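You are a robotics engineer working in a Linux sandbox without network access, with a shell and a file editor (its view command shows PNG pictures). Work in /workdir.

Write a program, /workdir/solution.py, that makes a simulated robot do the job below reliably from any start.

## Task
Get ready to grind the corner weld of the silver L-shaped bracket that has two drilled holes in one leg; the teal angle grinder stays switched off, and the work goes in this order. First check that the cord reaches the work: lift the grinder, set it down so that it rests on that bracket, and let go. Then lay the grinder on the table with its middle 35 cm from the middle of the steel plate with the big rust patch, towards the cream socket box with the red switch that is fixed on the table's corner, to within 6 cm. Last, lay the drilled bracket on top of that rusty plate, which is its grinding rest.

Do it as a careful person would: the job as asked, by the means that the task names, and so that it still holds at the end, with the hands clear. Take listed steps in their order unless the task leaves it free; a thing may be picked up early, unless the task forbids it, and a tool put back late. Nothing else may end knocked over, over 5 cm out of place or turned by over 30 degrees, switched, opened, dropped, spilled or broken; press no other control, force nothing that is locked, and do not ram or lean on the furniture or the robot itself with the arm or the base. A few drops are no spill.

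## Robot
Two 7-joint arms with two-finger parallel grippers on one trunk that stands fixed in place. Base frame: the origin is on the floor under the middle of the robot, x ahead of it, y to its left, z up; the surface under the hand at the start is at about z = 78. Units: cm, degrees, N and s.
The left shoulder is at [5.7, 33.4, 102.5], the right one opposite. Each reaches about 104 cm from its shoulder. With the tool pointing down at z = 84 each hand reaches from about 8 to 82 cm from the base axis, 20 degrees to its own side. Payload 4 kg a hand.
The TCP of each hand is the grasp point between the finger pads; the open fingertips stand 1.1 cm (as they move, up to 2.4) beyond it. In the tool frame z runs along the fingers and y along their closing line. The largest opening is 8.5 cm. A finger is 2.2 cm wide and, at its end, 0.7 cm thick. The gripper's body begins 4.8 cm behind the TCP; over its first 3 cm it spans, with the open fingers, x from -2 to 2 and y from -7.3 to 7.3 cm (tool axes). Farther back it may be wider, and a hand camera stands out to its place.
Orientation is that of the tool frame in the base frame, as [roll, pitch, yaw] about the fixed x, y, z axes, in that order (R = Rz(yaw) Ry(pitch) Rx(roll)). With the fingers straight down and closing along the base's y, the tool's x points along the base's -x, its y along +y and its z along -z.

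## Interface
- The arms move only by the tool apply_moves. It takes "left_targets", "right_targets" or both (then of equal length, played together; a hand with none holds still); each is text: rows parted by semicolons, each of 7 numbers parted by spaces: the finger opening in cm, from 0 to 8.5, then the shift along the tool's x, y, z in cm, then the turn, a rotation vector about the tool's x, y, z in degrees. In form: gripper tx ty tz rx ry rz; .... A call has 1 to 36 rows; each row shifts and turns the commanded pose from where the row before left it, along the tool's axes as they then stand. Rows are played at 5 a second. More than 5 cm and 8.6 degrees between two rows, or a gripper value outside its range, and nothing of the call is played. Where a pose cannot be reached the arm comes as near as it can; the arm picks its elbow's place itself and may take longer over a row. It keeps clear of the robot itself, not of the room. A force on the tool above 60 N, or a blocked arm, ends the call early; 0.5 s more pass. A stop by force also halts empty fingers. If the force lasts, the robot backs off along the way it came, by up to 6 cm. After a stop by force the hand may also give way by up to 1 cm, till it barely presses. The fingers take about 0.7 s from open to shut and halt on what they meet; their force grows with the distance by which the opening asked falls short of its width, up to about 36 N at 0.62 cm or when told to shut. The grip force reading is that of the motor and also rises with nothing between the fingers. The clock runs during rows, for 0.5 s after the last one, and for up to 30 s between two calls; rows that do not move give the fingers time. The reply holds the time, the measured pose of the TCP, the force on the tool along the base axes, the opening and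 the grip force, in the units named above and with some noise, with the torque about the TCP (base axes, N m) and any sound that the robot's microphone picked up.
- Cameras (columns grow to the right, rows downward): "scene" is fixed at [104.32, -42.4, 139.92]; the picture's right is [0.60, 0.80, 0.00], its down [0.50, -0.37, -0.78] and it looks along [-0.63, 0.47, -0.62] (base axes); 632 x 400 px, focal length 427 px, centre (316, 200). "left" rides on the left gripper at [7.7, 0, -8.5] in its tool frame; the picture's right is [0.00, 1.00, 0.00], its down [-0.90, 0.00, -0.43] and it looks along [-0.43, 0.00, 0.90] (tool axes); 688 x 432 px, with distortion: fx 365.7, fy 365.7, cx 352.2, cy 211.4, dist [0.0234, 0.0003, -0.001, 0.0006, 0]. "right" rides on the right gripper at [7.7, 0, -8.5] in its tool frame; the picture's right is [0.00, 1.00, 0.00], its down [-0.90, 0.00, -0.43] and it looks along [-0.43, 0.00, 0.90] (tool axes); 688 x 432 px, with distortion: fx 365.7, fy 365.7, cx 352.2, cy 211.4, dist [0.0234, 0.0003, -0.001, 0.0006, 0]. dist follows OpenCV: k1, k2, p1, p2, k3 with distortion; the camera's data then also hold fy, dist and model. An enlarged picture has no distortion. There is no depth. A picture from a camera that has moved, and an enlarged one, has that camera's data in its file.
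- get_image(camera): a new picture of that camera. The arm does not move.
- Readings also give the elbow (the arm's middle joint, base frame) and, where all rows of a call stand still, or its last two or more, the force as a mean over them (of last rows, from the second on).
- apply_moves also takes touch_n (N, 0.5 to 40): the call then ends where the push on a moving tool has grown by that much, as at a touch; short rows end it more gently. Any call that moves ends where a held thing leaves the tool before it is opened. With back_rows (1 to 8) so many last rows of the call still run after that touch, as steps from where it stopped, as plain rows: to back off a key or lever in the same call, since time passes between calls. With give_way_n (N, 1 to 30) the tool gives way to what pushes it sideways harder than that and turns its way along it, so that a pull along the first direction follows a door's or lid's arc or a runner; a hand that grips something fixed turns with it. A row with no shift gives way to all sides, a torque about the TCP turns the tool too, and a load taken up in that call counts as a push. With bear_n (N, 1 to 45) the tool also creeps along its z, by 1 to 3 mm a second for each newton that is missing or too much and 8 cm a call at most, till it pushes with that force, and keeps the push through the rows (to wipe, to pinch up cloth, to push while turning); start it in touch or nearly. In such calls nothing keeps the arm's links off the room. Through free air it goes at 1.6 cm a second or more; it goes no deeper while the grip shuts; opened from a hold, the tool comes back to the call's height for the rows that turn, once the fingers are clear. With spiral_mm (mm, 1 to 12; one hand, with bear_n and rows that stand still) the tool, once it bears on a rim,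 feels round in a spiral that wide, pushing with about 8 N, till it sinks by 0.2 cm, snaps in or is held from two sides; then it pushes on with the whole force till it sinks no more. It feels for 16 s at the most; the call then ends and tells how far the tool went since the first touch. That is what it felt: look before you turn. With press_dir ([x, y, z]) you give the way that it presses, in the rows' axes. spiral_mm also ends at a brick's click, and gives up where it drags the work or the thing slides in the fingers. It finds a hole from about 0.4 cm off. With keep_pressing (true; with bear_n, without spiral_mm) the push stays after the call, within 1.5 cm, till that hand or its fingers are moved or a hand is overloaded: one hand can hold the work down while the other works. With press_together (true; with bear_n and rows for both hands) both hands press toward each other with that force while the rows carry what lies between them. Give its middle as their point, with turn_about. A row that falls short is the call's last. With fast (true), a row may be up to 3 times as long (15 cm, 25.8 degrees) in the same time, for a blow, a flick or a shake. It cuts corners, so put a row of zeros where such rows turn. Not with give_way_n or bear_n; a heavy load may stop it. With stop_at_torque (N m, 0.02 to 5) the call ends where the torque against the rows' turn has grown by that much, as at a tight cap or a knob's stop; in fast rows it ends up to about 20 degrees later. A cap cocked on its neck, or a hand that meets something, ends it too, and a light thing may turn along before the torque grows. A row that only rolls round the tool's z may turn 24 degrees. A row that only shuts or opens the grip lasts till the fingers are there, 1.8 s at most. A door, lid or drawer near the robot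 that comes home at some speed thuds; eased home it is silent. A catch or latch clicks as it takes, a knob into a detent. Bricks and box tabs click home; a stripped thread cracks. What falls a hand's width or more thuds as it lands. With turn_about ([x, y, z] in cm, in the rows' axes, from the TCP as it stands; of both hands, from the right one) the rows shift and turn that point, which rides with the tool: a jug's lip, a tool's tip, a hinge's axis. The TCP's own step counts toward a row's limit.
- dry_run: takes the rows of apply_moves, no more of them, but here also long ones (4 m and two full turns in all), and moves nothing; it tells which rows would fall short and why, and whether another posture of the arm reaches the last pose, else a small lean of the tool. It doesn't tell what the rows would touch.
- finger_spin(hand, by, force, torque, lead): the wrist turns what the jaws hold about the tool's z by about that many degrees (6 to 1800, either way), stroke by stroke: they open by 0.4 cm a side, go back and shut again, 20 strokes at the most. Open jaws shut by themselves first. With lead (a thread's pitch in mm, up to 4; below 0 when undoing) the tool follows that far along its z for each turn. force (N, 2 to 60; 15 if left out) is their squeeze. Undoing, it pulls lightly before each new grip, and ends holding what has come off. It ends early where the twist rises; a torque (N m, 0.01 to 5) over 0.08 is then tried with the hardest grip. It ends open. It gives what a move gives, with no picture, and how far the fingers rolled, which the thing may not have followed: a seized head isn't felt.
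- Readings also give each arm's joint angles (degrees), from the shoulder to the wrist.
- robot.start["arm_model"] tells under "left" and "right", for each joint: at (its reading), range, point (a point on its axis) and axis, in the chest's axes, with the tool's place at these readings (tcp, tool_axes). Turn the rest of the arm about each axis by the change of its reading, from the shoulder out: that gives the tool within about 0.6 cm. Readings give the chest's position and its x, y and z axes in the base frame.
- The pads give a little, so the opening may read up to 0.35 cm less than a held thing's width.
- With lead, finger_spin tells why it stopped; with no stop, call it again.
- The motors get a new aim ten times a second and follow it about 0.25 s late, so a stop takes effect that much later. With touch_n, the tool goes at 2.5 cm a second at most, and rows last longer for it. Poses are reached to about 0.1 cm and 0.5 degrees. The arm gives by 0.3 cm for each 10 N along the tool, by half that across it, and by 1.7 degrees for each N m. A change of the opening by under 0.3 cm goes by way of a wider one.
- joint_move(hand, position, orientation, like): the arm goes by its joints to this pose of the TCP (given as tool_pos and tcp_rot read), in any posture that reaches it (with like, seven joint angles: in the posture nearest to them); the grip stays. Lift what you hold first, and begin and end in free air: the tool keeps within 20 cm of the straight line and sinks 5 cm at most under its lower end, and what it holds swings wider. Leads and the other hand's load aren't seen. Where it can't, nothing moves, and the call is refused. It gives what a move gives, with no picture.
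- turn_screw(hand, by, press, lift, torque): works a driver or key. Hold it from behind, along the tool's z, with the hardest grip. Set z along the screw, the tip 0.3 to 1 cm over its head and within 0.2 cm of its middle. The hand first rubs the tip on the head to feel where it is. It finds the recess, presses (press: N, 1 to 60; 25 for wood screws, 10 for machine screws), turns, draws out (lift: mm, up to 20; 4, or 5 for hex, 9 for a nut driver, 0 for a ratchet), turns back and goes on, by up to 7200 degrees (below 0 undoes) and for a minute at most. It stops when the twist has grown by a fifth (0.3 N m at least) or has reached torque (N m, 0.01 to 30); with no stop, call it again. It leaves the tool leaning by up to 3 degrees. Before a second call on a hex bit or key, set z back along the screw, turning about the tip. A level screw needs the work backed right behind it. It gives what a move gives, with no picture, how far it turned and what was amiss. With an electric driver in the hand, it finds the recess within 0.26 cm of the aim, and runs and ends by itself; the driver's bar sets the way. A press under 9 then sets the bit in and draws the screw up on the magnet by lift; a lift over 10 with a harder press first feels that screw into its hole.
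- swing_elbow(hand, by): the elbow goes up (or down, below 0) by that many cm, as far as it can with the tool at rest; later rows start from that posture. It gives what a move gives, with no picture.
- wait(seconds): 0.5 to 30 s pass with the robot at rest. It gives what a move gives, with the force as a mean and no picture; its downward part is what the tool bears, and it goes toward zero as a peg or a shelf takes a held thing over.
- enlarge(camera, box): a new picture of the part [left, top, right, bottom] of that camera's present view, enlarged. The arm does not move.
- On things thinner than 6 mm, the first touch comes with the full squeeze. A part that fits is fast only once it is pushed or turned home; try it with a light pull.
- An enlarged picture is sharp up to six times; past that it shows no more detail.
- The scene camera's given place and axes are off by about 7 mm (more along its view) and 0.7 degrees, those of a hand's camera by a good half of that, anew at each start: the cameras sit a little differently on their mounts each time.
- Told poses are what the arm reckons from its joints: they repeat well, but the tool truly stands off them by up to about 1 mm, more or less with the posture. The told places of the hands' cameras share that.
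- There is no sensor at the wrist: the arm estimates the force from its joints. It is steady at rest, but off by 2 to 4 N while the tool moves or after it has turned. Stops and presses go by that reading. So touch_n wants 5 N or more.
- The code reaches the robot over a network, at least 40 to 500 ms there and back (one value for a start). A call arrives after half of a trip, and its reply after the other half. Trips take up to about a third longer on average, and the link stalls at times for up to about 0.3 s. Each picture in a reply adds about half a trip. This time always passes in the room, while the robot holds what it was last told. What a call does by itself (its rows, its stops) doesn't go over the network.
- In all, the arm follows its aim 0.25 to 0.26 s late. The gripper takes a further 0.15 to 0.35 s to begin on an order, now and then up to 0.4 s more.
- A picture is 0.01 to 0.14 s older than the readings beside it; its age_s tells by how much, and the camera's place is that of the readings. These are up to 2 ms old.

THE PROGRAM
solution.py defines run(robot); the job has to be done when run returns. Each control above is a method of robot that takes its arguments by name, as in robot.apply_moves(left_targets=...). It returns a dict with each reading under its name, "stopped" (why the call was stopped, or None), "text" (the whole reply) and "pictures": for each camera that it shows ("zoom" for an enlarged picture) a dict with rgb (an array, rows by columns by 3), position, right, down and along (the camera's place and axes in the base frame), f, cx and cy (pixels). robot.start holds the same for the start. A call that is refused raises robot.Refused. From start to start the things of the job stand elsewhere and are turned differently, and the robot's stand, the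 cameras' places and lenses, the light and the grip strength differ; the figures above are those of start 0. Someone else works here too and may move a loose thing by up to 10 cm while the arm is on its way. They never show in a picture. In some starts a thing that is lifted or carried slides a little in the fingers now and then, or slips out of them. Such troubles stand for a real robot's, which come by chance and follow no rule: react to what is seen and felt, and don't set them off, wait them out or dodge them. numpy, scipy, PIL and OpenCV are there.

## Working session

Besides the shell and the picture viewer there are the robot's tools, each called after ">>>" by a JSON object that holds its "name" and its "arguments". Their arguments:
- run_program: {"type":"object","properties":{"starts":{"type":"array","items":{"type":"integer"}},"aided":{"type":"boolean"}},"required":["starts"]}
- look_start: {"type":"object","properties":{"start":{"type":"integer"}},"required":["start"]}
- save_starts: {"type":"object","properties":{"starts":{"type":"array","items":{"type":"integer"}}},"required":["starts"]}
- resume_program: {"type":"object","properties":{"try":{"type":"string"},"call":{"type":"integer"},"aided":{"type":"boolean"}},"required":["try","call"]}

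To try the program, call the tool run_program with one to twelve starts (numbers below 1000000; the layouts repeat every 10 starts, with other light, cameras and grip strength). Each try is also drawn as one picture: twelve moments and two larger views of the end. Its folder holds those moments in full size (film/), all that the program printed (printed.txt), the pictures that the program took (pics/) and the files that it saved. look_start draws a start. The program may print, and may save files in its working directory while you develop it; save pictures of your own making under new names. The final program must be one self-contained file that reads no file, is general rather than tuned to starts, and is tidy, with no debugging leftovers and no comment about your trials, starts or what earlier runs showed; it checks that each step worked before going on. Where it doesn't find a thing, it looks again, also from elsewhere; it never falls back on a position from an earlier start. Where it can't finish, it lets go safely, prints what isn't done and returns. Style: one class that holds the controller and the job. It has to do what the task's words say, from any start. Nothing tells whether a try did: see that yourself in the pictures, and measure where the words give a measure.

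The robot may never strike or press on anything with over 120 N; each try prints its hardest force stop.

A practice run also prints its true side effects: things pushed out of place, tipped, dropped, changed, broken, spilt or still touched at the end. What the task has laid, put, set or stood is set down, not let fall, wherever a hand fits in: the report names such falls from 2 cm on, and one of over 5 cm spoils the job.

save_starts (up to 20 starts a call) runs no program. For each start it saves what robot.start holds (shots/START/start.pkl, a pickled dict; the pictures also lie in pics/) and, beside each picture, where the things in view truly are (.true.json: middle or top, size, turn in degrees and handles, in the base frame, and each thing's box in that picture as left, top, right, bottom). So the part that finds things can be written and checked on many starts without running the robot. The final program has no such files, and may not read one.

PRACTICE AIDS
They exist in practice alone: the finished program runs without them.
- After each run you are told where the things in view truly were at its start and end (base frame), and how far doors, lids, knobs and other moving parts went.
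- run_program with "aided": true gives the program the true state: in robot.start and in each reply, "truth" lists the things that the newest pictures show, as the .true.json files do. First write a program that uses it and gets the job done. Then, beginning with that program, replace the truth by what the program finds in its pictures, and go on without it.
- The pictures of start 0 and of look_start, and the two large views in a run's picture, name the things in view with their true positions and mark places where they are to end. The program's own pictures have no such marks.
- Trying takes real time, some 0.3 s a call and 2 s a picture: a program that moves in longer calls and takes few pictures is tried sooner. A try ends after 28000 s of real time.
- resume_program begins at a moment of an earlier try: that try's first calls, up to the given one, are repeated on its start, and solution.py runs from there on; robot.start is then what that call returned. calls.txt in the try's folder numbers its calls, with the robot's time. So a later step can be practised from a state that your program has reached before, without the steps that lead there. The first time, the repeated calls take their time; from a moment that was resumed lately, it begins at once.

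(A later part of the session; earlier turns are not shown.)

View /workdir/pics/m0.png

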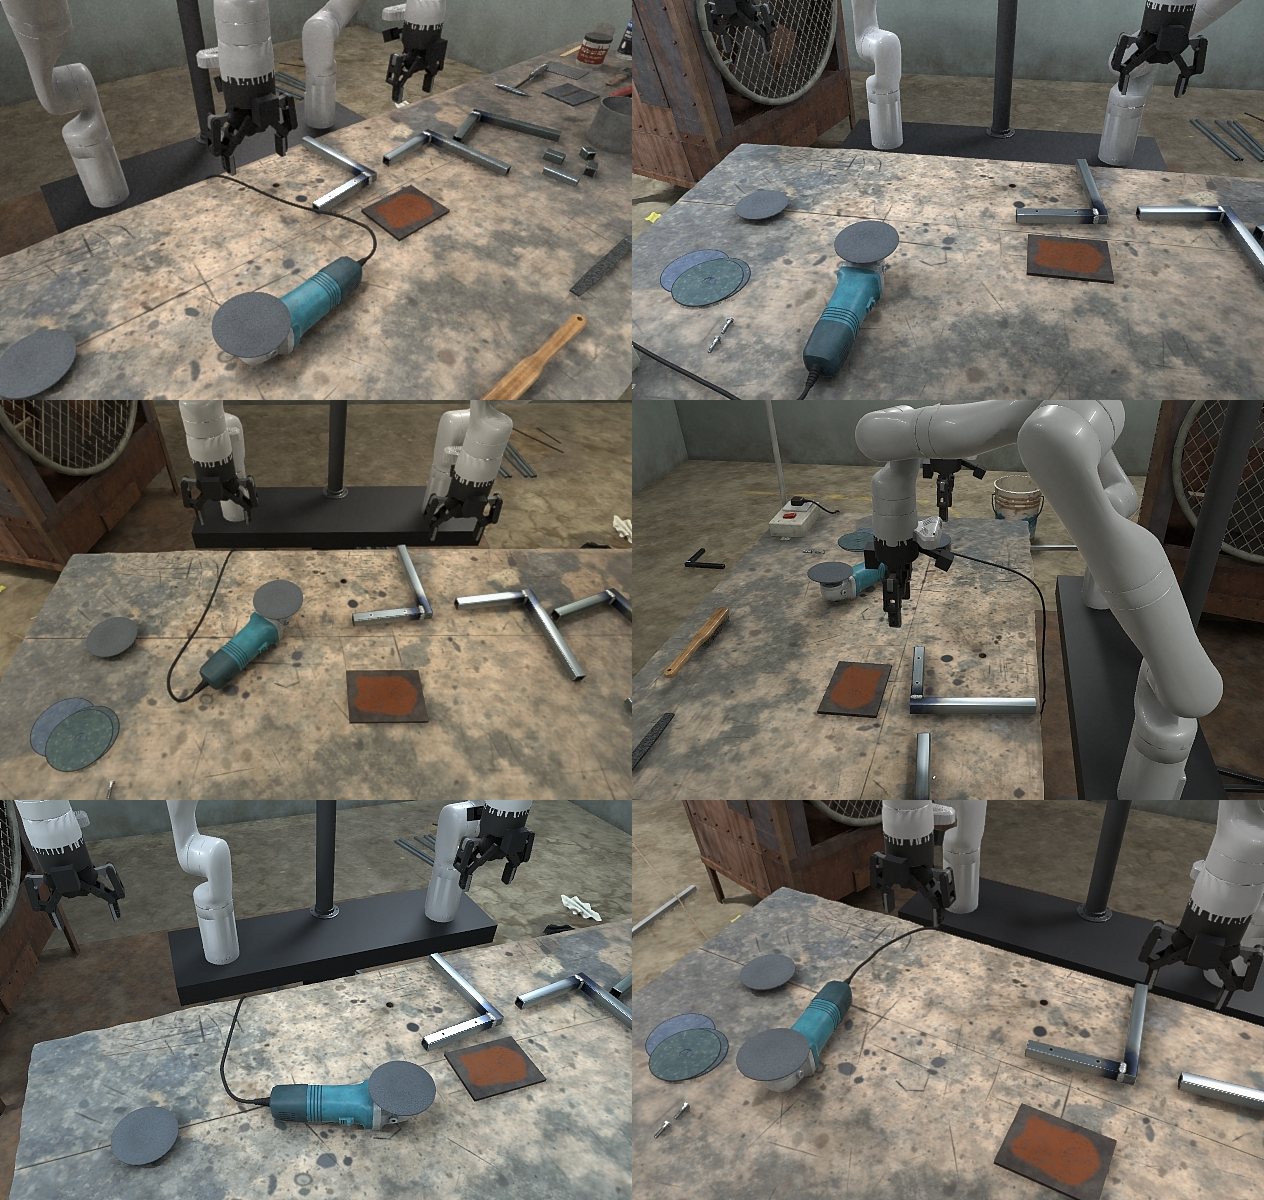

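View /workdir/pics/m1.png

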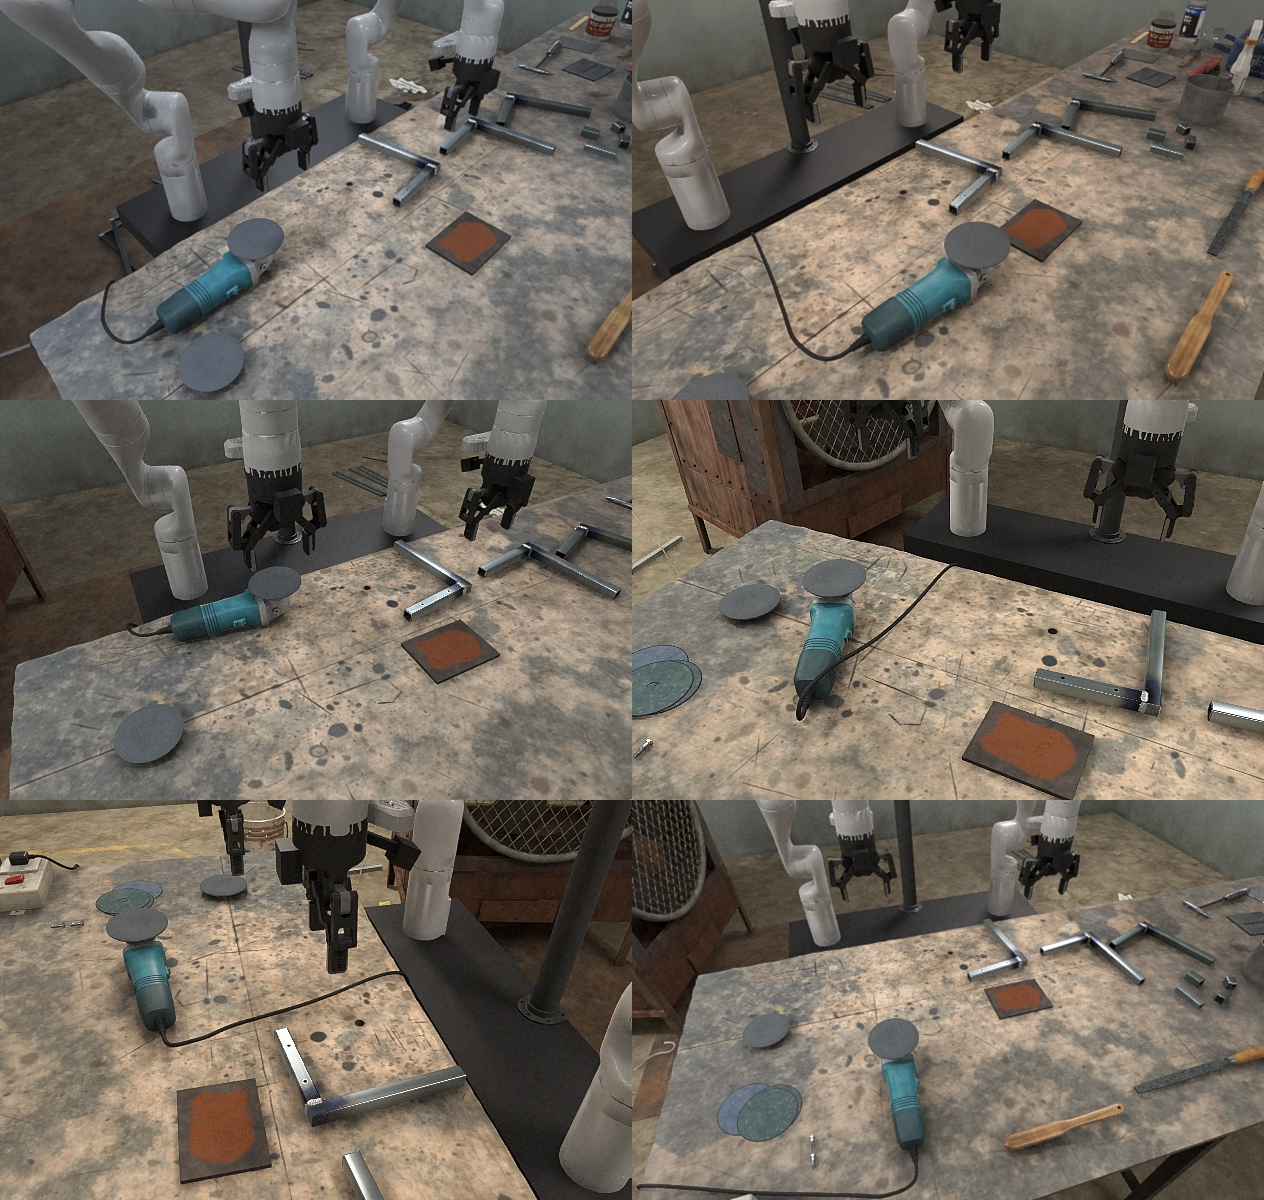

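```bash
cd /workdir; python3 -c "
import json,pickle
for i in range(20):
    s=pickle.load(open(f'shots/{i}/start.pkl','rb'))
    t=json.load(open(f'shots/{i}/pics/000_scene.true.json'))
    print('---',i,'chest',s['chest position'],s['chest axes'][0],'L',s['left_tool_pos'],s['left_tcp_rot'],'R',s['right_tool_pos'],s['right_tcp_rot'],'cam',s['pictures']['scene']['position'],s['pictures']['scene']['f'],s['pictures']['left']['f'],s['pictures']['right']['f'], s['pictures']['right']['dist'], s['pictures']['right']['rgb'].shape)
    for o in t['things']:
        print('   ',o['name'],o.get('centre',o.get('top')),o.get('size'),o.get('yaw'),o.get('tilt'),o.get('foot_top_z'))
"
python3 -c "
import cv2,numpy as np
ims=[cv2.imread(f'shots/{i}/pics/000_scene.png') for i in range(12,20)]
cv2.imwrite(f'pics/m2.png',np.vstack([np.hstack(ims[i:i+2]) for i in (0,2,4,6)]))
"
```

```text
--- 0 chest [-0.01, -0.0, 102.48] [1.0, -0.0002, 0.0] L [47.95, 25.62, 101.36] [-180.0, 0.1, 179.9] R [52.21, -15.12, 102.48] [180.0, 0.1, -180.0] cam [104.32 -42.4  139.92] 427.2 365.7 365.7 [ 0.0234  0.0003 -0.001   0.0006  0.    ] (432, 688, 3)
    angle grinder [66.9, -15.7, 81.3] [29.0, 7.6, 7.1] -82.0 2 [77.1, 85.4]
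    drilled steel bracket [33.5, 10.0, 79.3] [19.4, 25.2, 2.9] -83.0 1 [77.7, 80.9]
    work table [60.0, 5.0, 78.0] [144.0, 76.0] -90.0 None None
    rusty base plate [57.3, 18.1, 78.4] [16.0, 12.0, 0.8] -90.0 0 [78.0, 78.8]
    grinder switch [63.9, -18.3, 81.0] None None None None
    coarse grinding disc [68.5, -27.0, 86.3] [11.5, 11.5, 1.8] -82.0 2 [85.1, 87.4]
    weld spatter [38.0, 35.9, 78.1] [0.8, 0.6, 0.3] -130.0 0 [78.0, 78.3]
    steel bracket [50.7, 39.1, 79.3] [20.0, 25.2, 2.9] -83.0 1 [77.7, 80.9]
--- 1 chest [-0.0, -0.01, 102.47] [1.0, -0.0002, 0.0] L [46.42, 28.26, 109.39] [179.9, 0.0, 179.9] R [32.75, -55.35, 109.48] [180.0, 0.0, 179.9] cam [133.62   5.73 141.39] 494.4 365.7 365.7 [ 0.0234  0.0003 -0.001   0.0006  0.    ] (432, 688, 3)
    angle grinder [79.5, -20.0, 81.3] [29.0, 7.6, 7.1] 177.0 2 [77.1, 85.4]
    drilled steel bracket [33.5, 15.0, 79.3] [19.4, 25.2, 2.9] -83.0 1 [77.7, 80.9]
    work table [60.0, 10.0, 78.0] [144.0, 76.0] -90.0 None None
    rusty base plate [57.1, 17.4, 78.4] [16.0, 12.0, 0.8] -90.0 0 [78.0, 78.8]
    weld spatter [38.0, 40.9, 78.1] [0.8, 0.6, 0.3] -130.0 0 [78.0, 78.3]
    fine grinding disc [50.0, -50.0, 78.9] [11.5, 11.5, 1.8] -90.0 0 [78.0, 79.8]
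    steel bracket [50.7, 44.1, 79.3] [20.0, 25.2, 2.9] -83.0 1 [77.7, 80.9]
    weld spatter [36.1, 53.5, 78.1] [0.7, 0.6, 0.3] -170.0 0 [78.0, 78.3]
--- 2 chest [0.01, 0.01, 102.46] [1.0, -0.0002, 0.0] L [49.6, 22.21, 100.79] [180.0, 0.0, 180.0] R [47.66, -26.05, 104.0] [-180.0, 0.1, 180.0] cam [115.61  -8.   156.04] 402.8 365.7 365.7 [ 0.0234  0.0003 -0.001   0.0006  0.    ] (432, 688, 3)
    angle grinder [64.1, -23.1, 81.3] [29.0, 7.6, 7.1] 141.0 2 [77.1, 85.4]
    drilled steel bracket [43.5, 10.0, 79.3] [19.4, 25.2, 2.9] -83.0 1 [77.7, 80.9]
    work table [70.0, 5.0, 78.0] [144.0, 76.0] -90.0 None None
    rusty base plate [75.3, 7.2, 78.4] [16.0, 12.0, 0.8] -90.0 0 [78.0, 78.8]
    coarse grinding disc [55.3, -15.9, 86.3] [11.5, 11.5, 1.8] 141.0 2 [85.1, 87.4]
    weld spatter [48.0, 35.9, 78.1] [0.8, 0.6, 0.3] -130.0 0 [78.0, 78.3]
    grinder switch [64.5, -19.2, 81.0] None None None None
    steel bracket [60.7, 39.1, 79.3] [20.0, 25.2, 2.9] -83.0 1 [77.7, 80.9]
    weld spatter [46.1, 48.5, 78.1] [0.7, 0.6, 0.3] -170.0 0 [78.0, 78.3]
    fine grinding disc [60.0, -55.0, 78.9] [11.5, 11.5, 1.8] -90.0 0 [78.0, 79.8]
--- 3 chest [0.01, 0.01, 102.46] [1.0, -0.0002, 0.0] L [51.12, 18.45, 101.92] [180.0, 0.0, 180.0] R [47.77, -26.0, 102.29] [179.9, 0.1, 179.8] cam [ 33.66 100.65 155.61] 549.5 365.7 365.7 [ 0.0234  0.0003 -0.001   0.0006  0.    ] (432, 688, 3)
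    angle grinder [70.2, -28.1, 81.3] [29.0, 7.6, 7.1] 57.0 2 [77.1, 85.4]
    drilled steel bracket [38.5, 10.0, 79.3] [19.4, 25.2, 2.9] -83.0 1 [77.7, 80.9]
    work table [65.0, 5.0, 78.0] [144.0, 76.0] -90.0 None None
    rusty base plate [62.1, 14.6, 78.4] [16.0, 12.0, 0.8] -90.0 0 [78.0, 78.8]
    weld spatter [43.0, 35.9, 78.1] [0.8, 0.6, 0.3] -130.0 0 [78.0, 78.3]
    coarse grinding disc [76.5, -18.6, 86.3] [11.5, 11.5, 1.8] 57.0 2 [85.1, 87.4]
    steel bracket [55.7, 39.1, 79.3] [20.0, 25.2, 2.9] -83.0 1 [77.7, 80.9]
    spindle lock button [75.5, -18.5, 78.8] None None None None
    fine grinding disc [55.0, -55.0, 78.9] [11.5, 11.5, 1.8] -90.0 0 [78.0, 79.8]
--- 4 chest [0.03, -0.0, 102.49] [1.0, 0.0, 0.0] L [43.13, 15.98, 108.06] [-179.9, 0.0, -179.9] R [31.21, -57.08, 106.64] [-179.9, 0.1, 179.9] cam [112.15 -40.62 154.54] 479.4 365.7 365.7 [ 0.0234  0.0003 -0.001   0.0006  0.    ] (432, 688, 3)
    angle grinder [65.0, -21.5, 81.3] [29.0, 7.6, 7.1] 70.0 2 [77.1, 85.4]
    drilled steel bracket [43.5, 10.0, 79.3] [19.4, 25.2, 2.9] -83.0 1 [77.7, 80.9]
    work table [70.0, 5.0, 78.0] [144.0, 76.0] -90.0 None None
    rusty base plate [64.6, 12.7, 78.4] [16.0, 12.0, 0.8] -90.0 0 [78.0, 78.8]
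    weld spatter [47.9, 35.9, 78.1] [0.8, 0.6, 0.3] -130.0 0 [78.0, 78.3]
    fine grinding disc [60.0, -55.0, 78.9] [11.5, 11.5, 1.8] -90.0 0 [78.0, 79.8]
    steel bracket [60.7, 39.1, 79.3] [20.0, 25.2, 2.9] -83.0 1 [77.7, 80.9]
    coarse grinding disc [68.9, -10.8, 86.3] [11.5, 11.5, 1.8] 70.0 2 [85.1, 87.4]
    weld spatter [46.1, 48.5, 78.1] [0.7, 0.6, 0.3] -170.0 0 [78.0, 78.3]
--- 5 chest [-0.01, -0.0, 102.47] [1.0, -0.0002, 0.0] L [49.31, 22.84, 101.2] [-180.0, 0.0, -180.0] R [50.04, -21.17, 101.73] [-179.9, 0.0, 180.0] cam [113.24  17.37 151.35] 522.6 365.7 365.7 [ 0.0234  0.0003 -0.001   0.0006  0.    ] (432, 688, 3)
    angle grinder [65.4, -34.8, 81.3] [29.0, 7.6, 7.1] 9.0 2 [77.1, 85.4]
    drilled steel bracket [38.5, 10.0, 79.3] [19.4, 25.2, 2.9] -83.0 1 [77.7, 80.9]
    work table [65.0, 5.0, 78.0] [144.0, 76.0] -90.0 None None
    rusty base plate [68.0, 13.0, 78.4] [16.0, 12.0, 0.8] -90.0 0 [78.0, 78.8]
    weld spatter [43.0, 35.9, 78.1] [0.8, 0.6, 0.3] -130.0 0 [78.0, 78.3]
    steel bracket [55.7, 39.1, 79.3] [20.0, 25.2, 2.9] -83.0 1 [77.7, 80.9]
    coarse grinding disc [76.7, -33.1, 86.3] [11.5, 11.5, 1.8] 9.0 2 [85.1, 87.4]
    weld spatter [41.1, 48.5, 78.1] [0.7, 0.6, 0.3] -170.0 0 [78.0, 78.3]
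    fine grinding disc [55.0, -55.0, 78.9] [11.5, 11.5, 1.8] -90.0 0 [78.0, 79.8]
--- 6 chest [-0.0, 0.01, 102.48] [1.0, -0.0002, 0.0] L [53.16, 11.37, 101.74] [180.0, 0.1, 180.0] R [44.49, -31.28, 104.94] [-180.0, 0.1, 179.9] cam [ 96.92 -72.05 155.64] 477.7 365.7 365.7 [ 0.0234  0.0003 -0.001   0.0006  0.    ] (432, 688, 3)
    angle grinder [37.8, -45.8, 81.3] [29.0, 7.6, 7.1] 91.0 2 [77.1, 85.4]
    drilled steel bracket [33.5, 10.0, 79.3] [19.4, 25.2, 2.9] -83.0 1 [77.7, 80.9]
    work table [60.0, 5.0, 78.0] [144.0, 76.0] -90.0 None None
    rusty base plate [64.8, 3.4, 78.4] [16.0, 12.0, 0.8] -90.0 0 [78.0, 78.8]
    coarse grinding disc [37.6, -34.5, 86.3] [11.5, 11.5, 1.8] 91.0 2 [85.1, 87.4]
    grinder switch [41.1, -43.6, 81.0] None None None None
    fine grinding disc [50.0, -55.0, 78.9] [11.5, 11.5, 1.8] -90.0 0 [78.0, 79.8]
    steel bracket [50.7, 39.1, 79.3] [20.0, 25.2, 2.9] -83.0 1 [77.7, 80.9]
    fibre sanding disc [73.2, -53.2, 78.2] [12.5, 12.5, 0.2] -60.0 0 [78.2, 78.3]
--- 7 chest [0.03, 0.0, 102.49] [1.0, -0.0002, 0.0] L [43.11, 15.95, 106.66] [180.0, 0.0, -180.0] R [42.32, -17.94, 107.66] [179.9, 0.0, 180.0] cam [101.32 -56.54 138.95] 451.1 365.7 365.7 [ 0.0234  0.0003 -0.001   0.0006  0.    ] (432, 688, 3)
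    angle grinder [64.9, -21.4, 81.3] [29.0, 7.6, 7.1] 82.0 2 [77.1, 85.4]
    drilled steel bracket [38.5, 10.0, 79.3] [19.4, 25.2, 2.9] -83.0 1 [77.7, 80.9]
    work table [65.0, 5.0, 78.0] [144.0, 76.0] -90.0 None None
    rusty base plate [67.3, 9.8, 78.4] [16.0, 12.0, 0.8] -90.0 0 [78.0, 78.8]
    coarse grinding disc [66.4, -10.1, 86.3] [11.5, 11.5, 1.8] 82.0 2 [85.1, 87.4]
    weld spatter [43.0, 35.9, 78.1] [0.8, 0.6, 0.3] -130.0 0 [78.0, 78.3]
    grinder switch [68.5, -19.6, 81.0] None None None None
    steel bracket [55.7, 39.1, 79.3] [20.0, 25.2, 2.9] -83.0 1 [77.7, 80.9]
    weld spatter [41.1, 48.5, 78.1] [0.7, 0.6, 0.3] -170.0 0 [78.0, 78.3]
--- 8 chest [-0.01, -0.0, 102.48] [1.0, -0.0002, 0.0] L [50.95, 18.84, 100.72] [-180.0, 0.1, -180.0] R [49.05, -23.39, 106.73] [-180.0, 0.1, 180.0] cam [101.57 -42.5  142.97] 434.3 365.7 365.7 [ 0.0234  0.0003 -0.001   0.0006  0.    ] (432, 688, 3)
    angle grinder [28.7, -29.3, 81.3] [29.0, 7.6, 7.1] 84.0 2 [77.1, 85.4]
    drilled steel bracket [33.5, 15.0, 79.3] [19.4, 25.2, 2.9] -83.0 1 [77.7, 80.9]
    work table [60.0, 10.0, 78.0] [144.0, 76.0] -90.0 None None
    rusty base plate [57.5, 8.8, 78.4] [16.0, 12.0, 0.8] -90.0 0 [78.0, 78.8]
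    coarse grinding disc [30.0, -17.9, 86.3] [11.5, 11.5, 1.8] 84.0 2 [85.1, 87.4]
    grinder switch [32.3, -27.5, 81.0] None None None None
    steel bracket [50.7, 44.1, 79.3] [20.0, 25.2, 2.9] -83.0 1 [77.7, 80.9]
    fine grinding disc [50.0, -50.0, 78.9] [11.5, 11.5, 1.8] -90.0 0 [78.0, 79.8]
    fibre sanding disc [73.2, -48.2, 78.2] [12.5, 12.5, 0.2] -60.0 0 [78.2, 78.3]
--- 9 chest [-0.0, 0.01, 102.49] [1.0, -0.0002, 0.0] L [44.87, 10.3, 104.05] [180.0, 0.0, -180.0] R [45.04, -30.45, 109.29] [180.0, 0.1, 180.0] cam [119.67  17.22 142.17] 549.5 365.7 365.7 [ 0.0234  0.0003 -0.001   0.0006  0.    ] (432, 688, 3)
    angle grinder [65.0, -33.1, 81.3] [29.0, 7.6, 7.1] -156.0 2 [77.1, 85.4]
    drilled steel bracket [43.5, 10.0, 79.3] [19.4, 25.2, 2.9] -83.0 1 [77.7, 80.9]
    work table [70.0, 5.0, 78.0] [144.0, 76.0] -90.0 None None
    rusty base plate [68.8, 5.3, 78.4] [16.0, 12.0, 0.8] -90.0 0 [78.0, 78.8]
    coarse grinding disc [54.6, -37.8, 86.3] [11.5, 11.5, 1.8] -156.0 2 [85.1, 87.4]
    grinder switch [61.6, -31.0, 81.0] None None None None
    weld spatter [48.0, 35.9, 78.1] [0.8, 0.6, 0.3] -130.0 0 [78.0, 78.3]
    fine grinding disc [60.0, -55.0, 78.9] [11.5, 11.5, 1.8] -90.0 0 [78.0, 79.8]
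    steel bracket [60.7, 39.1, 79.3] [20.0, 25.2, 2.9] -83.0 1 [77.7, 80.9]
--- 10 chest [0.02, 0.01, 102.48] [1.0, -0.0002, 0.0] L [42.36, 17.91, 107.48] [-180.0, 0.0, 180.0] R [49.05, -23.57, 100.13] [180.0, 0.1, 179.9] cam [ 56.52  70.31 141.4 ] 543.7 365.7 365.7 [ 0.0234  0.0003 -0.001   0.0006  0.    ] (432, 688, 3)
    angle grinder [66.9, -15.7, 81.3] [29.0, 7.6, 7.1] -82.0 2 [77.1, 85.4]
    drilled steel bracket [33.5, 10.0, 79.3] [19.4, 25.2, 2.9] -83.0 1 [77.7, 80.9]
    work table [60.0, 5.0, 78.0] [144.0, 76.0] -90.0 None None
    rusty base plate [57.3, 18.1, 78.4] [16.0, 12.0, 0.8] -90.0 0 [78.0, 78.8]
    coarse grinding disc [68.5, -27.0, 86.3] [11.5, 11.5, 1.8] -82.0 2 [85.1, 87.4]
    grinder switch [63.9, -18.3, 81.0] None None None None
    weld spatter [38.0, 35.9, 78.1] [0.8, 0.6, 0.3] -130.0 0 [78.0, 78.3]
    fine grinding disc [50.0, -55.0, 78.9] [11.5, 11.5, 1.8] -90.0 0 [78.0, 79.8]
    steel bracket [50.7, 39.1, 79.3] [20.0, 25.2, 2.9] -83.0 1 [77.7, 80.9]
    weld spatter [36.1, 48.5, 78.1] [0.7, 0.6, 0.3] -170.0 0 [78.0, 78.3]
    fibre sanding disc [73.2, -53.2, 78.2] [12.5, 12.5, 0.2] -60.0 0 [78.2, 78.3]
--- 11 chest [0.0, -0.0, 102.46] [1.0, -0.0002, 0.0] L [48.25, 24.99, 105.43] [-180.0, 0.0, -180.0] R [42.1, -18.5, 108.76] [-180.0, 0.1, -180.0] cam [122.81 -22.56 152.35] 370.5 365.7 365.7 [ 0.0234  0.0003 -0.001   0.0006  0.    ] (432, 688, 3)
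    angle grinder [79.5, -20.0, 81.3] [29.0, 7.6, 7.1] 177.0 2 [77.1, 85.4]
    drilled steel bracket [33.5, 15.0, 79.3] [19.4, 25.2, 2.9] -83.0 1 [77.7, 80.9]
    work table [60.0, 10.0, 78.0] [144.0, 76.0] -90.0 None None
    rusty base plate [57.1, 17.4, 78.4] [16.0, 12.0, 0.8] -90.0 0 [78.0, 78.8]
    weld spatter [38.0, 40.9, 78.1] [0.8, 0.6, 0.3] -130.0 0 [78.0, 78.3]
    coarse grinding disc [68.1, -19.4, 86.3] [11.5, 11.5, 1.8] 177.0 2 [85.1, 87.4]
    steel bracket [50.7, 44.1, 79.3] [20.0, 25.2, 2.9] -83.0 1 [77.7, 80.9]
    fine grinding disc [50.0, -50.0, 78.9] [11.5, 11.5, 1.8] -90.0 0 [78.0, 79.8]
--- 12 chest [-0.0, -0.0, 102.48] [1.0, -0.0002, 0.0] L [51.5, 17.5, 103.58] [-180.0, 0.0, -180.0] R [49.32, -22.9, 100.87] [180.0, 0.1, 180.0] cam [134.87 -37.35 180.48] 528.4 365.7 365.7 [ 0.0234  0.0003 -0.001   0.0006  0.    ] (432, 688, 3)
    angle grinder [64.1, -23.1, 81.3] [29.0, 7.6, 7.1] 141.0 2 [77.1, 85.4]
    drilled steel bracket [43.5, 10.0, 79.3] [19.4, 25.2, 2.9] -83.0 1 [77.7, 80.9]
    work table [70.0, 5.0, 78.0] [144.0, 76.0] -90.0 None None
    rusty base plate [75.3, 7.2, 78.4] [16.0, 12.0, 0.8] -90.0 0 [78.0, 78.8]
    coarse grinding disc [55.3, -15.9, 86.3] [11.5, 11.5, 1.8] 141.0 2 [85.1, 87.4]
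    grinder switch [64.5, -19.2, 81.0] None None None None
    weld spatter [48.0, 35.9, 78.1] [0.8, 0.6, 0.3] -130.0 0 [78.0, 78.3]
    steel bracket [60.7, 39.1, 79.3] [20.0, 25.2, 2.9] -83.0 1 [77.7, 80.9]
    fine grinding disc [60.0, -55.0, 78.9] [11.5, 11.5, 1.8] -90.0 0 [78.0, 79.8]
--- 13 chest [0.01, 0.01, 102.47] [1.0, -0.0002, 0.0] L [50.58, 19.87, 102.04] [-180.0, 0.0, 179.9] R [47.83, -25.85, 106.63] [-180.0, 0.1, 179.9] cam [ 99.89 -46.71 160.63] 350.7 365.7 365.7 [ 0.0234  0.0003 -0.001   0.0006  0.    ] (432, 688, 3)
    angle grinder [70.2, -28.1, 81.3] [29.0, 7.6, 7.1] 57.0 2 [77.1, 85.4]
    drilled steel bracket [38.5, 10.0, 79.3] [19.4, 25.2, 2.9] -83.0 1 [77.7, 80.9]
    work table [65.0, 5.0, 78.0] [144.0, 76.0] -90.0 None None
    rusty base plate [62.1, 14.6, 78.4] [16.0, 12.0, 0.8] -90.0 0 [78.0, 78.8]
    weld spatter [43.0, 35.9, 78.1] [0.8, 0.6, 0.3] -130.0 0 [78.0, 78.3]
    steel bracket [55.7, 39.1, 79.3] [20.0, 25.2, 2.9] -83.0 1 [77.7, 80.9]
    coarse grinding disc [76.5, -18.6, 86.3] [11.5, 11.5, 1.8] 57.0 2 [85.1, 87.4]
    grinder switch [74.2, -28.1, 81.0] None None None None
    spindle lock button [75.5, -18.5, 78.8] None None None None
    fine grinding disc [55.0, -55.0, 78.9] [11.5, 11.5, 1.8] -90.0 0 [78.0, 79.8]
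--- 14 chest [-0.01, 0.01, 102.49] [1.0, -0.0002, 0.0] L [48.3, 24.92, 105.95] [-180.0, 0.0, -180.0] R [40.82, -21.13, 108.56] [-180.0, 0.0, -180.0] cam [ 93.91  19.5  161.47] 545.4 365.7 365.7 [ 0.0234  0.0003 -0.001   0.0006  0.    ] (432, 688, 3)
    angle grinder [65.0, -21.6, 81.3] [29.0, 7.6, 7.1] 70.0 2 [77.1, 85.4]
    drilled steel bracket [43.5, 10.0, 79.3] [19.4, 25.2, 2.9] -83.0 1 [77.7, 80.9]
    work table [70.0, 5.0, 78.0] [144.0, 76.0] -90.0 None None
    rusty base plate [64.6, 12.7, 78.4] [16.0, 12.0, 0.8] -90.0 0 [78.0, 78.8]
    weld spatter [48.0, 35.9, 78.1] [0.8, 0.6, 0.3] -130.0 0 [78.0, 78.3]
    steel bracket [60.7, 39.1, 79.3] [20.0, 25.2, 2.9] -83.0 1 [77.7, 80.9]
    weld spatter [46.1, 48.5, 78.1] [0.7, 0.6, 0.3] -170.0 0 [78.0, 78.3]
    coarse grinding disc [68.9, -10.8, 86.3] [11.5, 11.5, 1.8] 70.0 2 [85.1, 87.4]
    grinder switch [68.9, -20.6, 81.0] None None None None
    spindle lock button [67.9, -11.0, 78.8] None None None None
--- 15 chest [-0.01, 0.0, 102.47] [1.0, -0.0002, 0.0] L [50.66, 19.68, 103.29] [-180.0, 0.0, -180.0] R [49.06, -23.33, 102.99] [179.9, 0.0, 179.9] cam [105.44 -16.02 163.27] 405.5 365.7 365.7 [ 0.0234  0.0003 -0.001   0.0006  0.    ] (432, 688, 3)
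    angle grinder [65.4, -34.8, 81.3] [29.0, 7.6, 7.1] 9.0 2 [77.1, 85.4]
    drilled steel bracket [38.5, 10.0, 79.3] [19.4, 25.2, 2.9] -83.0 1 [77.7, 80.9]
    work table [65.0, 5.0, 78.0] [144.0, 76.0] -90.0 None None
    rusty base plate [68.0, 13.0, 78.4] [16.0, 12.0, 0.8] -90.0 0 [78.0, 78.8]
    weld spatter [43.0, 35.9, 78.1] [0.8, 0.6, 0.3] -130.0 0 [78.0, 78.3]
    coarse grinding disc [76.7, -33.1, 86.3] [11.5, 11.5, 1.8] 9.0 2 [85.1, 87.4]
    steel bracket [55.7, 39.1, 79.3] [20.0, 25.2, 2.9] -83.0 1 [77.7, 80.9]
    weld spatter [41.1, 48.5, 78.1] [0.7, 0.6, 0.3] -170.0 0 [78.0, 78.3]
    fine grinding disc [55.0, -55.0, 78.9] [11.5, 11.5, 1.8] -90.0 0 [78.0, 79.8]
--- 16 chest [-0.0, 0.01, 102.47] [1.0, -0.0002, 0.0] L [44.0, 13.21, 108.92] [-180.0, 0.0, 179.9] R [48.09, -25.3, 101.83] [180.0, 0.1, 180.0] cam [110.8  -21.15 163.99] 449.0 365.7 365.7 [ 0.0234  0.0003 -0.001   0.0006  0.    ] (432, 688, 3)
    angle grinder [37.8, -45.8, 81.3] [29.0, 7.6, 7.1] 91.0 2 [77.1, 85.4]
    drilled steel bracket [33.5, 10.0, 79.3] [19.4, 25.2, 2.9] -83.0 1 [77.7, 80.9]
    work table [60.0, 5.0, 78.0] [144.0, 76.0] -90.0 None None
    rusty base plate [64.8, 3.4, 78.4] [16.0, 12.0, 0.8] -90.0 0 [78.0, 78.8]
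    coarse grinding disc [37.6, -34.5, 86.3] [11.5, 11.5, 1.8] 91.0 2 [85.1, 87.4]
    grinder switch [41.1, -43.6, 81.0] None None None None
    fine grinding disc [50.0, -55.0, 78.9] [11.5, 11.5, 1.8] -90.0 0 [78.0, 79.8]
    weld spatter [38.0, 35.9, 78.1] [0.8, 0.6, 0.3] -130.0 0 [78.0, 78.3]
    steel bracket [50.7, 39.1, 79.3] [20.0, 25.2, 2.9] -83.0 1 [77.7, 80.9]
    fibre sanding disc [73.2, -53.2, 78.2] [12.5, 12.5, 0.2] -60.0 0 [78.2, 78.3]
--- 17 chest [0.01, -0.0, 102.48] [1.0, 0.0, 0.0] L [43.19, 16.01, 107.92] [180.0, 0.1, -180.0] R [50.56, -20.08, 103.11] [179.9, 0.1, 179.8] cam [ 98.2   -4.06 162.86] 411.4 365.7 365.7 [ 0.0234  0.0003 -0.001   0.0006  0.    ] (432, 688, 3)
    angle grinder [64.9, -21.3, 81.3] [29.0, 7.6, 7.1] 82.0 2 [77.1, 85.4]
    drilled steel bracket [38.5, 10.0, 79.3] [19.4, 25.2, 2.9] -83.0 1 [77.7, 80.9]
    work table [65.0, 5.0, 78.0] [144.0, 76.0] -90.0 None None
    rusty base plate [67.3, 9.8, 78.4] [16.0, 12.0, 0.8] -90.0 0 [78.0, 78.8]
    coarse grinding disc [66.4, -10.0, 86.3] [11.5, 11.5, 1.8] 82.0 2 [85.1, 87.4]
    grinder switch [68.5, -19.6, 81.0] None None None None
    weld spatter [42.9, 35.9, 78.1] [0.8, 0.6, 0.3] -130.0 0 [78.0, 78.3]
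    steel bracket [55.7, 39.1, 79.3] [20.0, 25.2, 2.9] -83.0 1 [77.7, 80.9]
    fine grinding disc [55.0, -55.0, 78.9] [11.5, 11.5, 1.8] -90.0 0 [78.0, 79.8]
    weld spatter [41.1, 48.5, 78.1] [0.7, 0.6, 0.3] -170.0 0 [78.0, 78.3]
--- 18 chest [-0.01, -0.01, 102.47] [1.0, -0.0002, 0.0] L [43.69, 14.34, 105.11] [-180.0, 0.0, 180.0] R [48.89, -23.72, 102.71] [180.0, 0.1, 179.9] cam [108.14  49.84 174.41] 549.5 365.7 365.7 [ 0.0234  0.0003 -0.001   0.0006  0.    ] (432, 688, 3)
    angle grinder [28.7, -29.3, 81.3] [29.0, 7.6, 7.1] 84.0 2 [77.1, 85.4]
    drilled steel bracket [33.5, 15.0, 79.3] [19.4, 25.2, 2.9] -83.0 1 [77.7, 80.9]
    work table [60.0, 10.0, 78.0] [144.0, 76.0] -90.0 None None
    rusty base plate [57.5, 8.8, 78.4] [16.0, 12.0, 0.8] -90.0 0 [78.0, 78.8]
    coarse grinding disc [30.0, -17.9, 86.3] [11.5, 11.5, 1.8] 84.0 2 [85.1, 87.4]
    grinder switch [32.3, -27.5, 81.0] None None None None
    fine grinding disc [50.0, -50.0, 78.9] [11.5, 11.5, 1.8] -90.0 0 [78.0, 79.8]
    weld spatter [38.0, 40.9, 78.1] [0.8, 0.6, 0.3] -130.0 0 [78.0, 78.3]
    fibre sanding disc [73.2, -48.2, 78.2] [12.5, 12.5, 0.2] -60.0 0 [78.2, 78.3]
    steel bracket [50.7, 44.1, 79.3] [20.0, 25.2, 2.9] -83.0 1 [77.7, 80.9]
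    fibre sanding disc [74.0, -49.1, 78.4] [12.5, 12.5, 0.2] -20.0 0 [78.3, 78.5]
    fibre sanding disc [71.2, -53.5, 78.1] [12.5, 12.5, 0.2] -90.0 0 [78.0, 78.2]
--- 19 chest [-0.0, -0.01, 102.49] [1.0, -0.0002, 0.0] L [51.03, 18.61, 101.37] [179.9, 0.1, -180.0] R [36.91, -68.73, 101.23] [180.0, 0.1, -180.0] cam [103.14 -84.76 147.36] 503.1 365.7 365.7 [ 0.0234  0.0003 -0.001   0.0006  0.    ] (432, 688, 3)
    angle grinder [65.0, -33.1, 81.3] [29.0, 7.6, 7.1] -156.0 2 [77.1, 85.4]
    drilled steel bracket [43.5, 10.0, 79.3] [19.4, 25.2, 2.9] -83.0 1 [77.7, 80.9]
    work table [70.0, 5.0, 78.0] [144.0, 76.0] -90.0 None None
    rusty base plate [68.8, 5.3, 78.4] [16.0, 12.0, 0.8] -90.0 0 [78.0, 78.8]
    weld spatter [48.0, 35.9, 78.1] [0.8, 0.6, 0.3] -130.0 0 [78.0, 78.3]
    steel bracket [60.7, 39.1, 79.3] [20.0, 25.2, 2.9] -83.0 1 [77.7, 80.9]
    fine grinding disc [60.0, -55.0, 78.9] [11.5, 11.5, 1.8] -90.0 0 [78.0, 79.8]
    coarse grinding disc [54.6, -37.8, 86.3] [11.5, 11.5, 1.8] -156.0 2 [85.1, 87.4]
```

View /workdir/pics/m2.png

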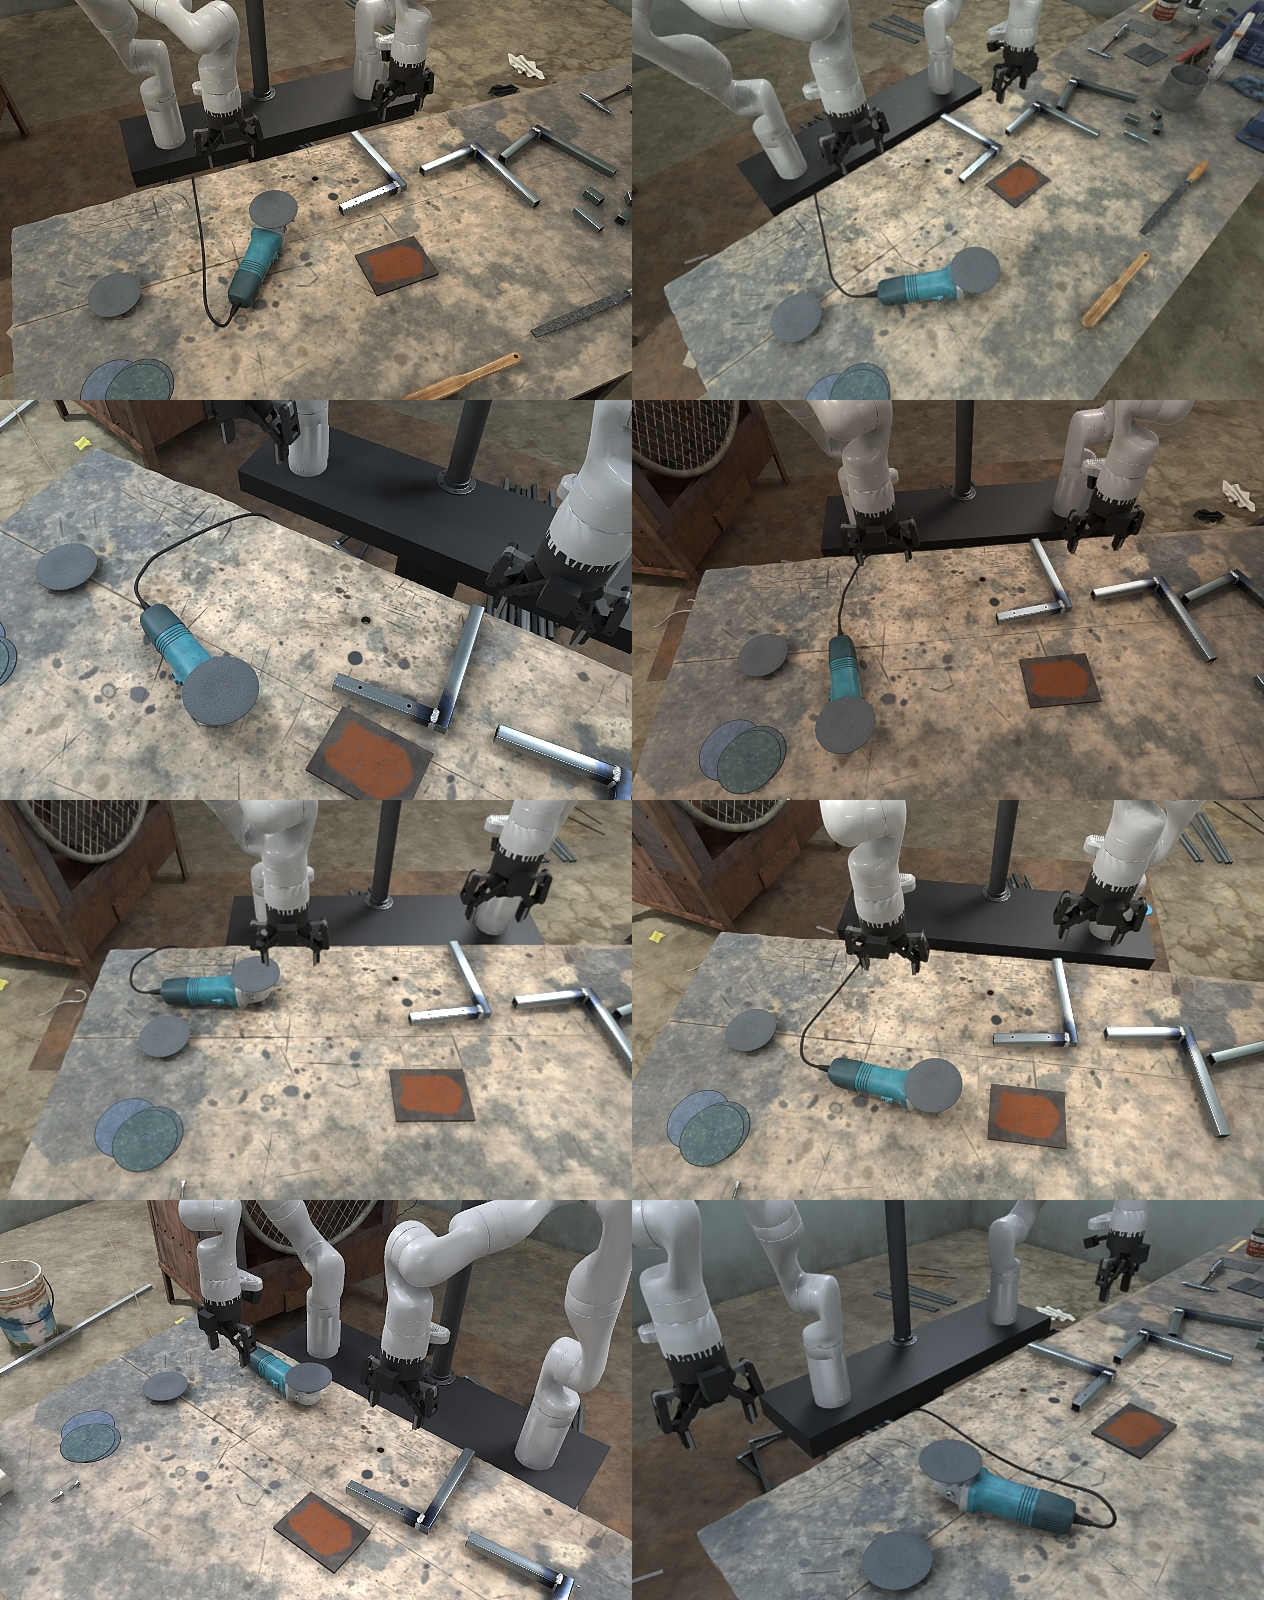

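>>> {"name": "look_start", "arguments": {"start": 3}}

```text
time: 0.0
left_tool_pos: [51.12, 18.45, 101.92]
left_tcp_rot: [180.0, 0.0, 180.0]
left_contact_force: [0.0, 0.0, 0.0]
left_ft_torque: [0.0, 0.0, 0.0]
left_gripper_width: 8.52
left_grasp_force: 0.0
left_joint angles: [-10.6, 31.2, -47.6, 79.9, 22.9, 78.8, 142.7]
left_elbow: [26.9, 37.67, 138.7]
right_tool_pos: [47.77, -26.0, 102.29]
right_tcp_rot: [179.9, 0.1, 179.8]
right_contact_force: [0.0, 0.0, 0.0]
right_ft_torque: [0.0, 0.0, 0.0]
right_gripper_width: 8.52
right_grasp_force: 0.1
right_joint angles: [-35.5, 38.1, -79.2, 88.9, 37.5, 84.1, 134.6]
right_elbow: [26.09, -48.7, 136.0]
chest position: [0.01, 0.01, 102.46]
chest axes: [[1.0, -0.0002, 0.0], [0.0002, 1.0, 0.0], [0.0, 0.0, 1.0]]
pictures: runs/002_start3/pics/000_scene.png, runs/002_start3/pics/000_right.png, runs/002_start3/pics/000_left.png
```

View /workdir/runs/002_start3/pics/000_scene.png

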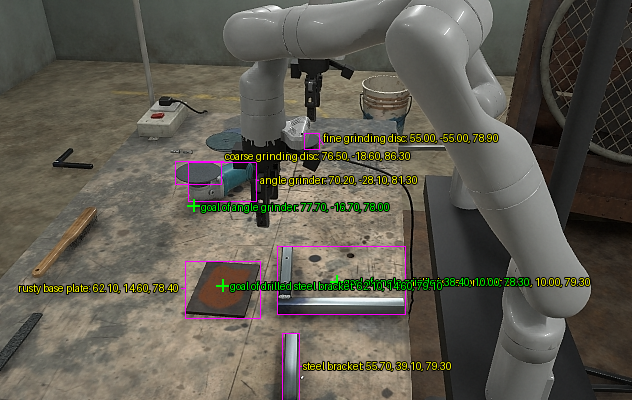

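>>> {"name": "look_start", "arguments": {"start": 6}}

```text
time: 0.0
left_tool_pos: [53.16, 11.37, 101.74]
left_tcp_rot: [180.0, 0.1, 180.0]
left_contact_force: [0.0, 0.0, 0.0]
left_ft_torque: [0.0, 0.0, 0.0]
left_gripper_width: 8.52
left_grasp_force: 0.0
left_joint angles: [8.4, 33.1, -29.3, 70.7, 15.8, 80.0, 143.7]
left_elbow: [28.59, 30.31, 137.9]
right_tool_pos: [44.49, -31.28, 104.94]
right_tcp_rot: [-180.0, 0.1, 179.9]
right_contact_force: [0.0, 0.0, 0.0]
right_ft_torque: [0.0, 0.0, 0.0]
right_gripper_width: 8.52
right_grasp_force: 0.0
right_joint angles: [-49.2, 37.3, -90.0, 91.9, 37.3, 88.4, 138.0]
right_elbow: [21.38, -52.69, 136.29]
chest position: [-0.0, 0.01, 102.48]
chest axes: [[1.0, -0.0002, 0.0], [0.0002, 1.0, 0.0], [0.0, 0.0, 1.0]]
pictures: runs/003_start6/pics/000_scene.png, runs/003_start6/pics/000_right.png, runs/003_start6/pics/000_left.png
```

>>> {"name": "look_start", "arguments": {"start": 18}}

```text
time: 0.0
left_tool_pos: [43.69, 14.34, 105.11]
left_tcp_rot: [-180.0, 0.0, 180.0]
left_contact_force: [0.0, 0.0, 0.0]
left_ft_torque: [0.0, 0.0, 0.0]
left_gripper_width: 8.53
left_grasp_force: 0.0
left_joint angles: [8.5, 17.5, -24.2, 86.4, 7.2, 77.6, 146.8]
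left_elbow: [18.4, 31.79, 142.72]
right_tool_pos: [48.89, -23.72, 102.71]
right_tcp_rot: [180.0, 0.1, 179.9]
right_contact_force: [0.0, 0.0, 0.0]
right_ft_torque: [0.0, 0.0, 0.0]
right_gripper_width: 8.53
right_grasp_force: 0.1
right_joint angles: [-26.3, 31.3, -63.0, 85.6, 28.1, 80.1, 141.9]
right_elbow: [24.8, -43.3, 138.7]
chest position: [-0.01, -0.01, 102.47]
chest axes: [[1.0, -0.0002, 0.0], [0.0002, 1.0, 0.0], [0.0, 0.0, 1.0]]
pictures: runs/004_start18/pics/000_scene.png, runs/004_start18/pics/000_right.png, runs/004_start18/pics/000_left.png
```

>>> {"name": "look_start", "arguments": {"start": 2}}

```text
time: 0.0
left_tool_pos: [49.6, 22.21, 100.79]
left_tcp_rot: [180.0, 0.0, 180.0]
left_contact_force: [0.0, 0.0, 0.0]
left_ft_torque: [0.0, 0.0, 0.0]
left_gripper_width: 8.52
left_grasp_force: 0.1
left_joint angles: [-10.1, 25.2, -35.8, 86.6, 15.1, 73.1, 152.5]
left_elbow: [23.19, 36.7, 140.69]
right_tool_pos: [47.66, -26.05, 104.0]
right_tcp_rot: [-180.0, 0.1, 180.0]
right_contact_force: [0.0, 0.0, 0.0]
right_ft_torque: [0.0, 0.0, 0.0]
right_gripper_width: 8.52
right_grasp_force: 0.2
right_joint angles: [-34.3, 32.7, -72.7, 86.8, 31.4, 83.4, 140.6]
right_elbow: [23.81, -46.3, 138.19]
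chest position: [0.01, 0.01, 102.46]
chest axes: [[1.0, -0.0002, 0.0], [0.0002, 1.0, 0.0], [0.0, 0.0, 1.0]]
pictures: runs/005_start2/pics/000_scene.png, runs/005_start2/pics/000_right.png, runs/005_start2/pics/000_left.png
```

```bash
cd /workdir; python3 -c "
import cv2,numpy as np
ims=[cv2.imread(f'runs/{d}/pics/000_scene.png') for d in ['003_start6','004_start18','005_start2']]
ims=[cv2.resize(i,None,fx=1.5,fy=1.5,interpolation=cv2.INTER_CUBIC) for i in ims]
cv2.imwrite(f'pics/m2.png',np.vstack(ims))
"
```

```text
(no output)
```

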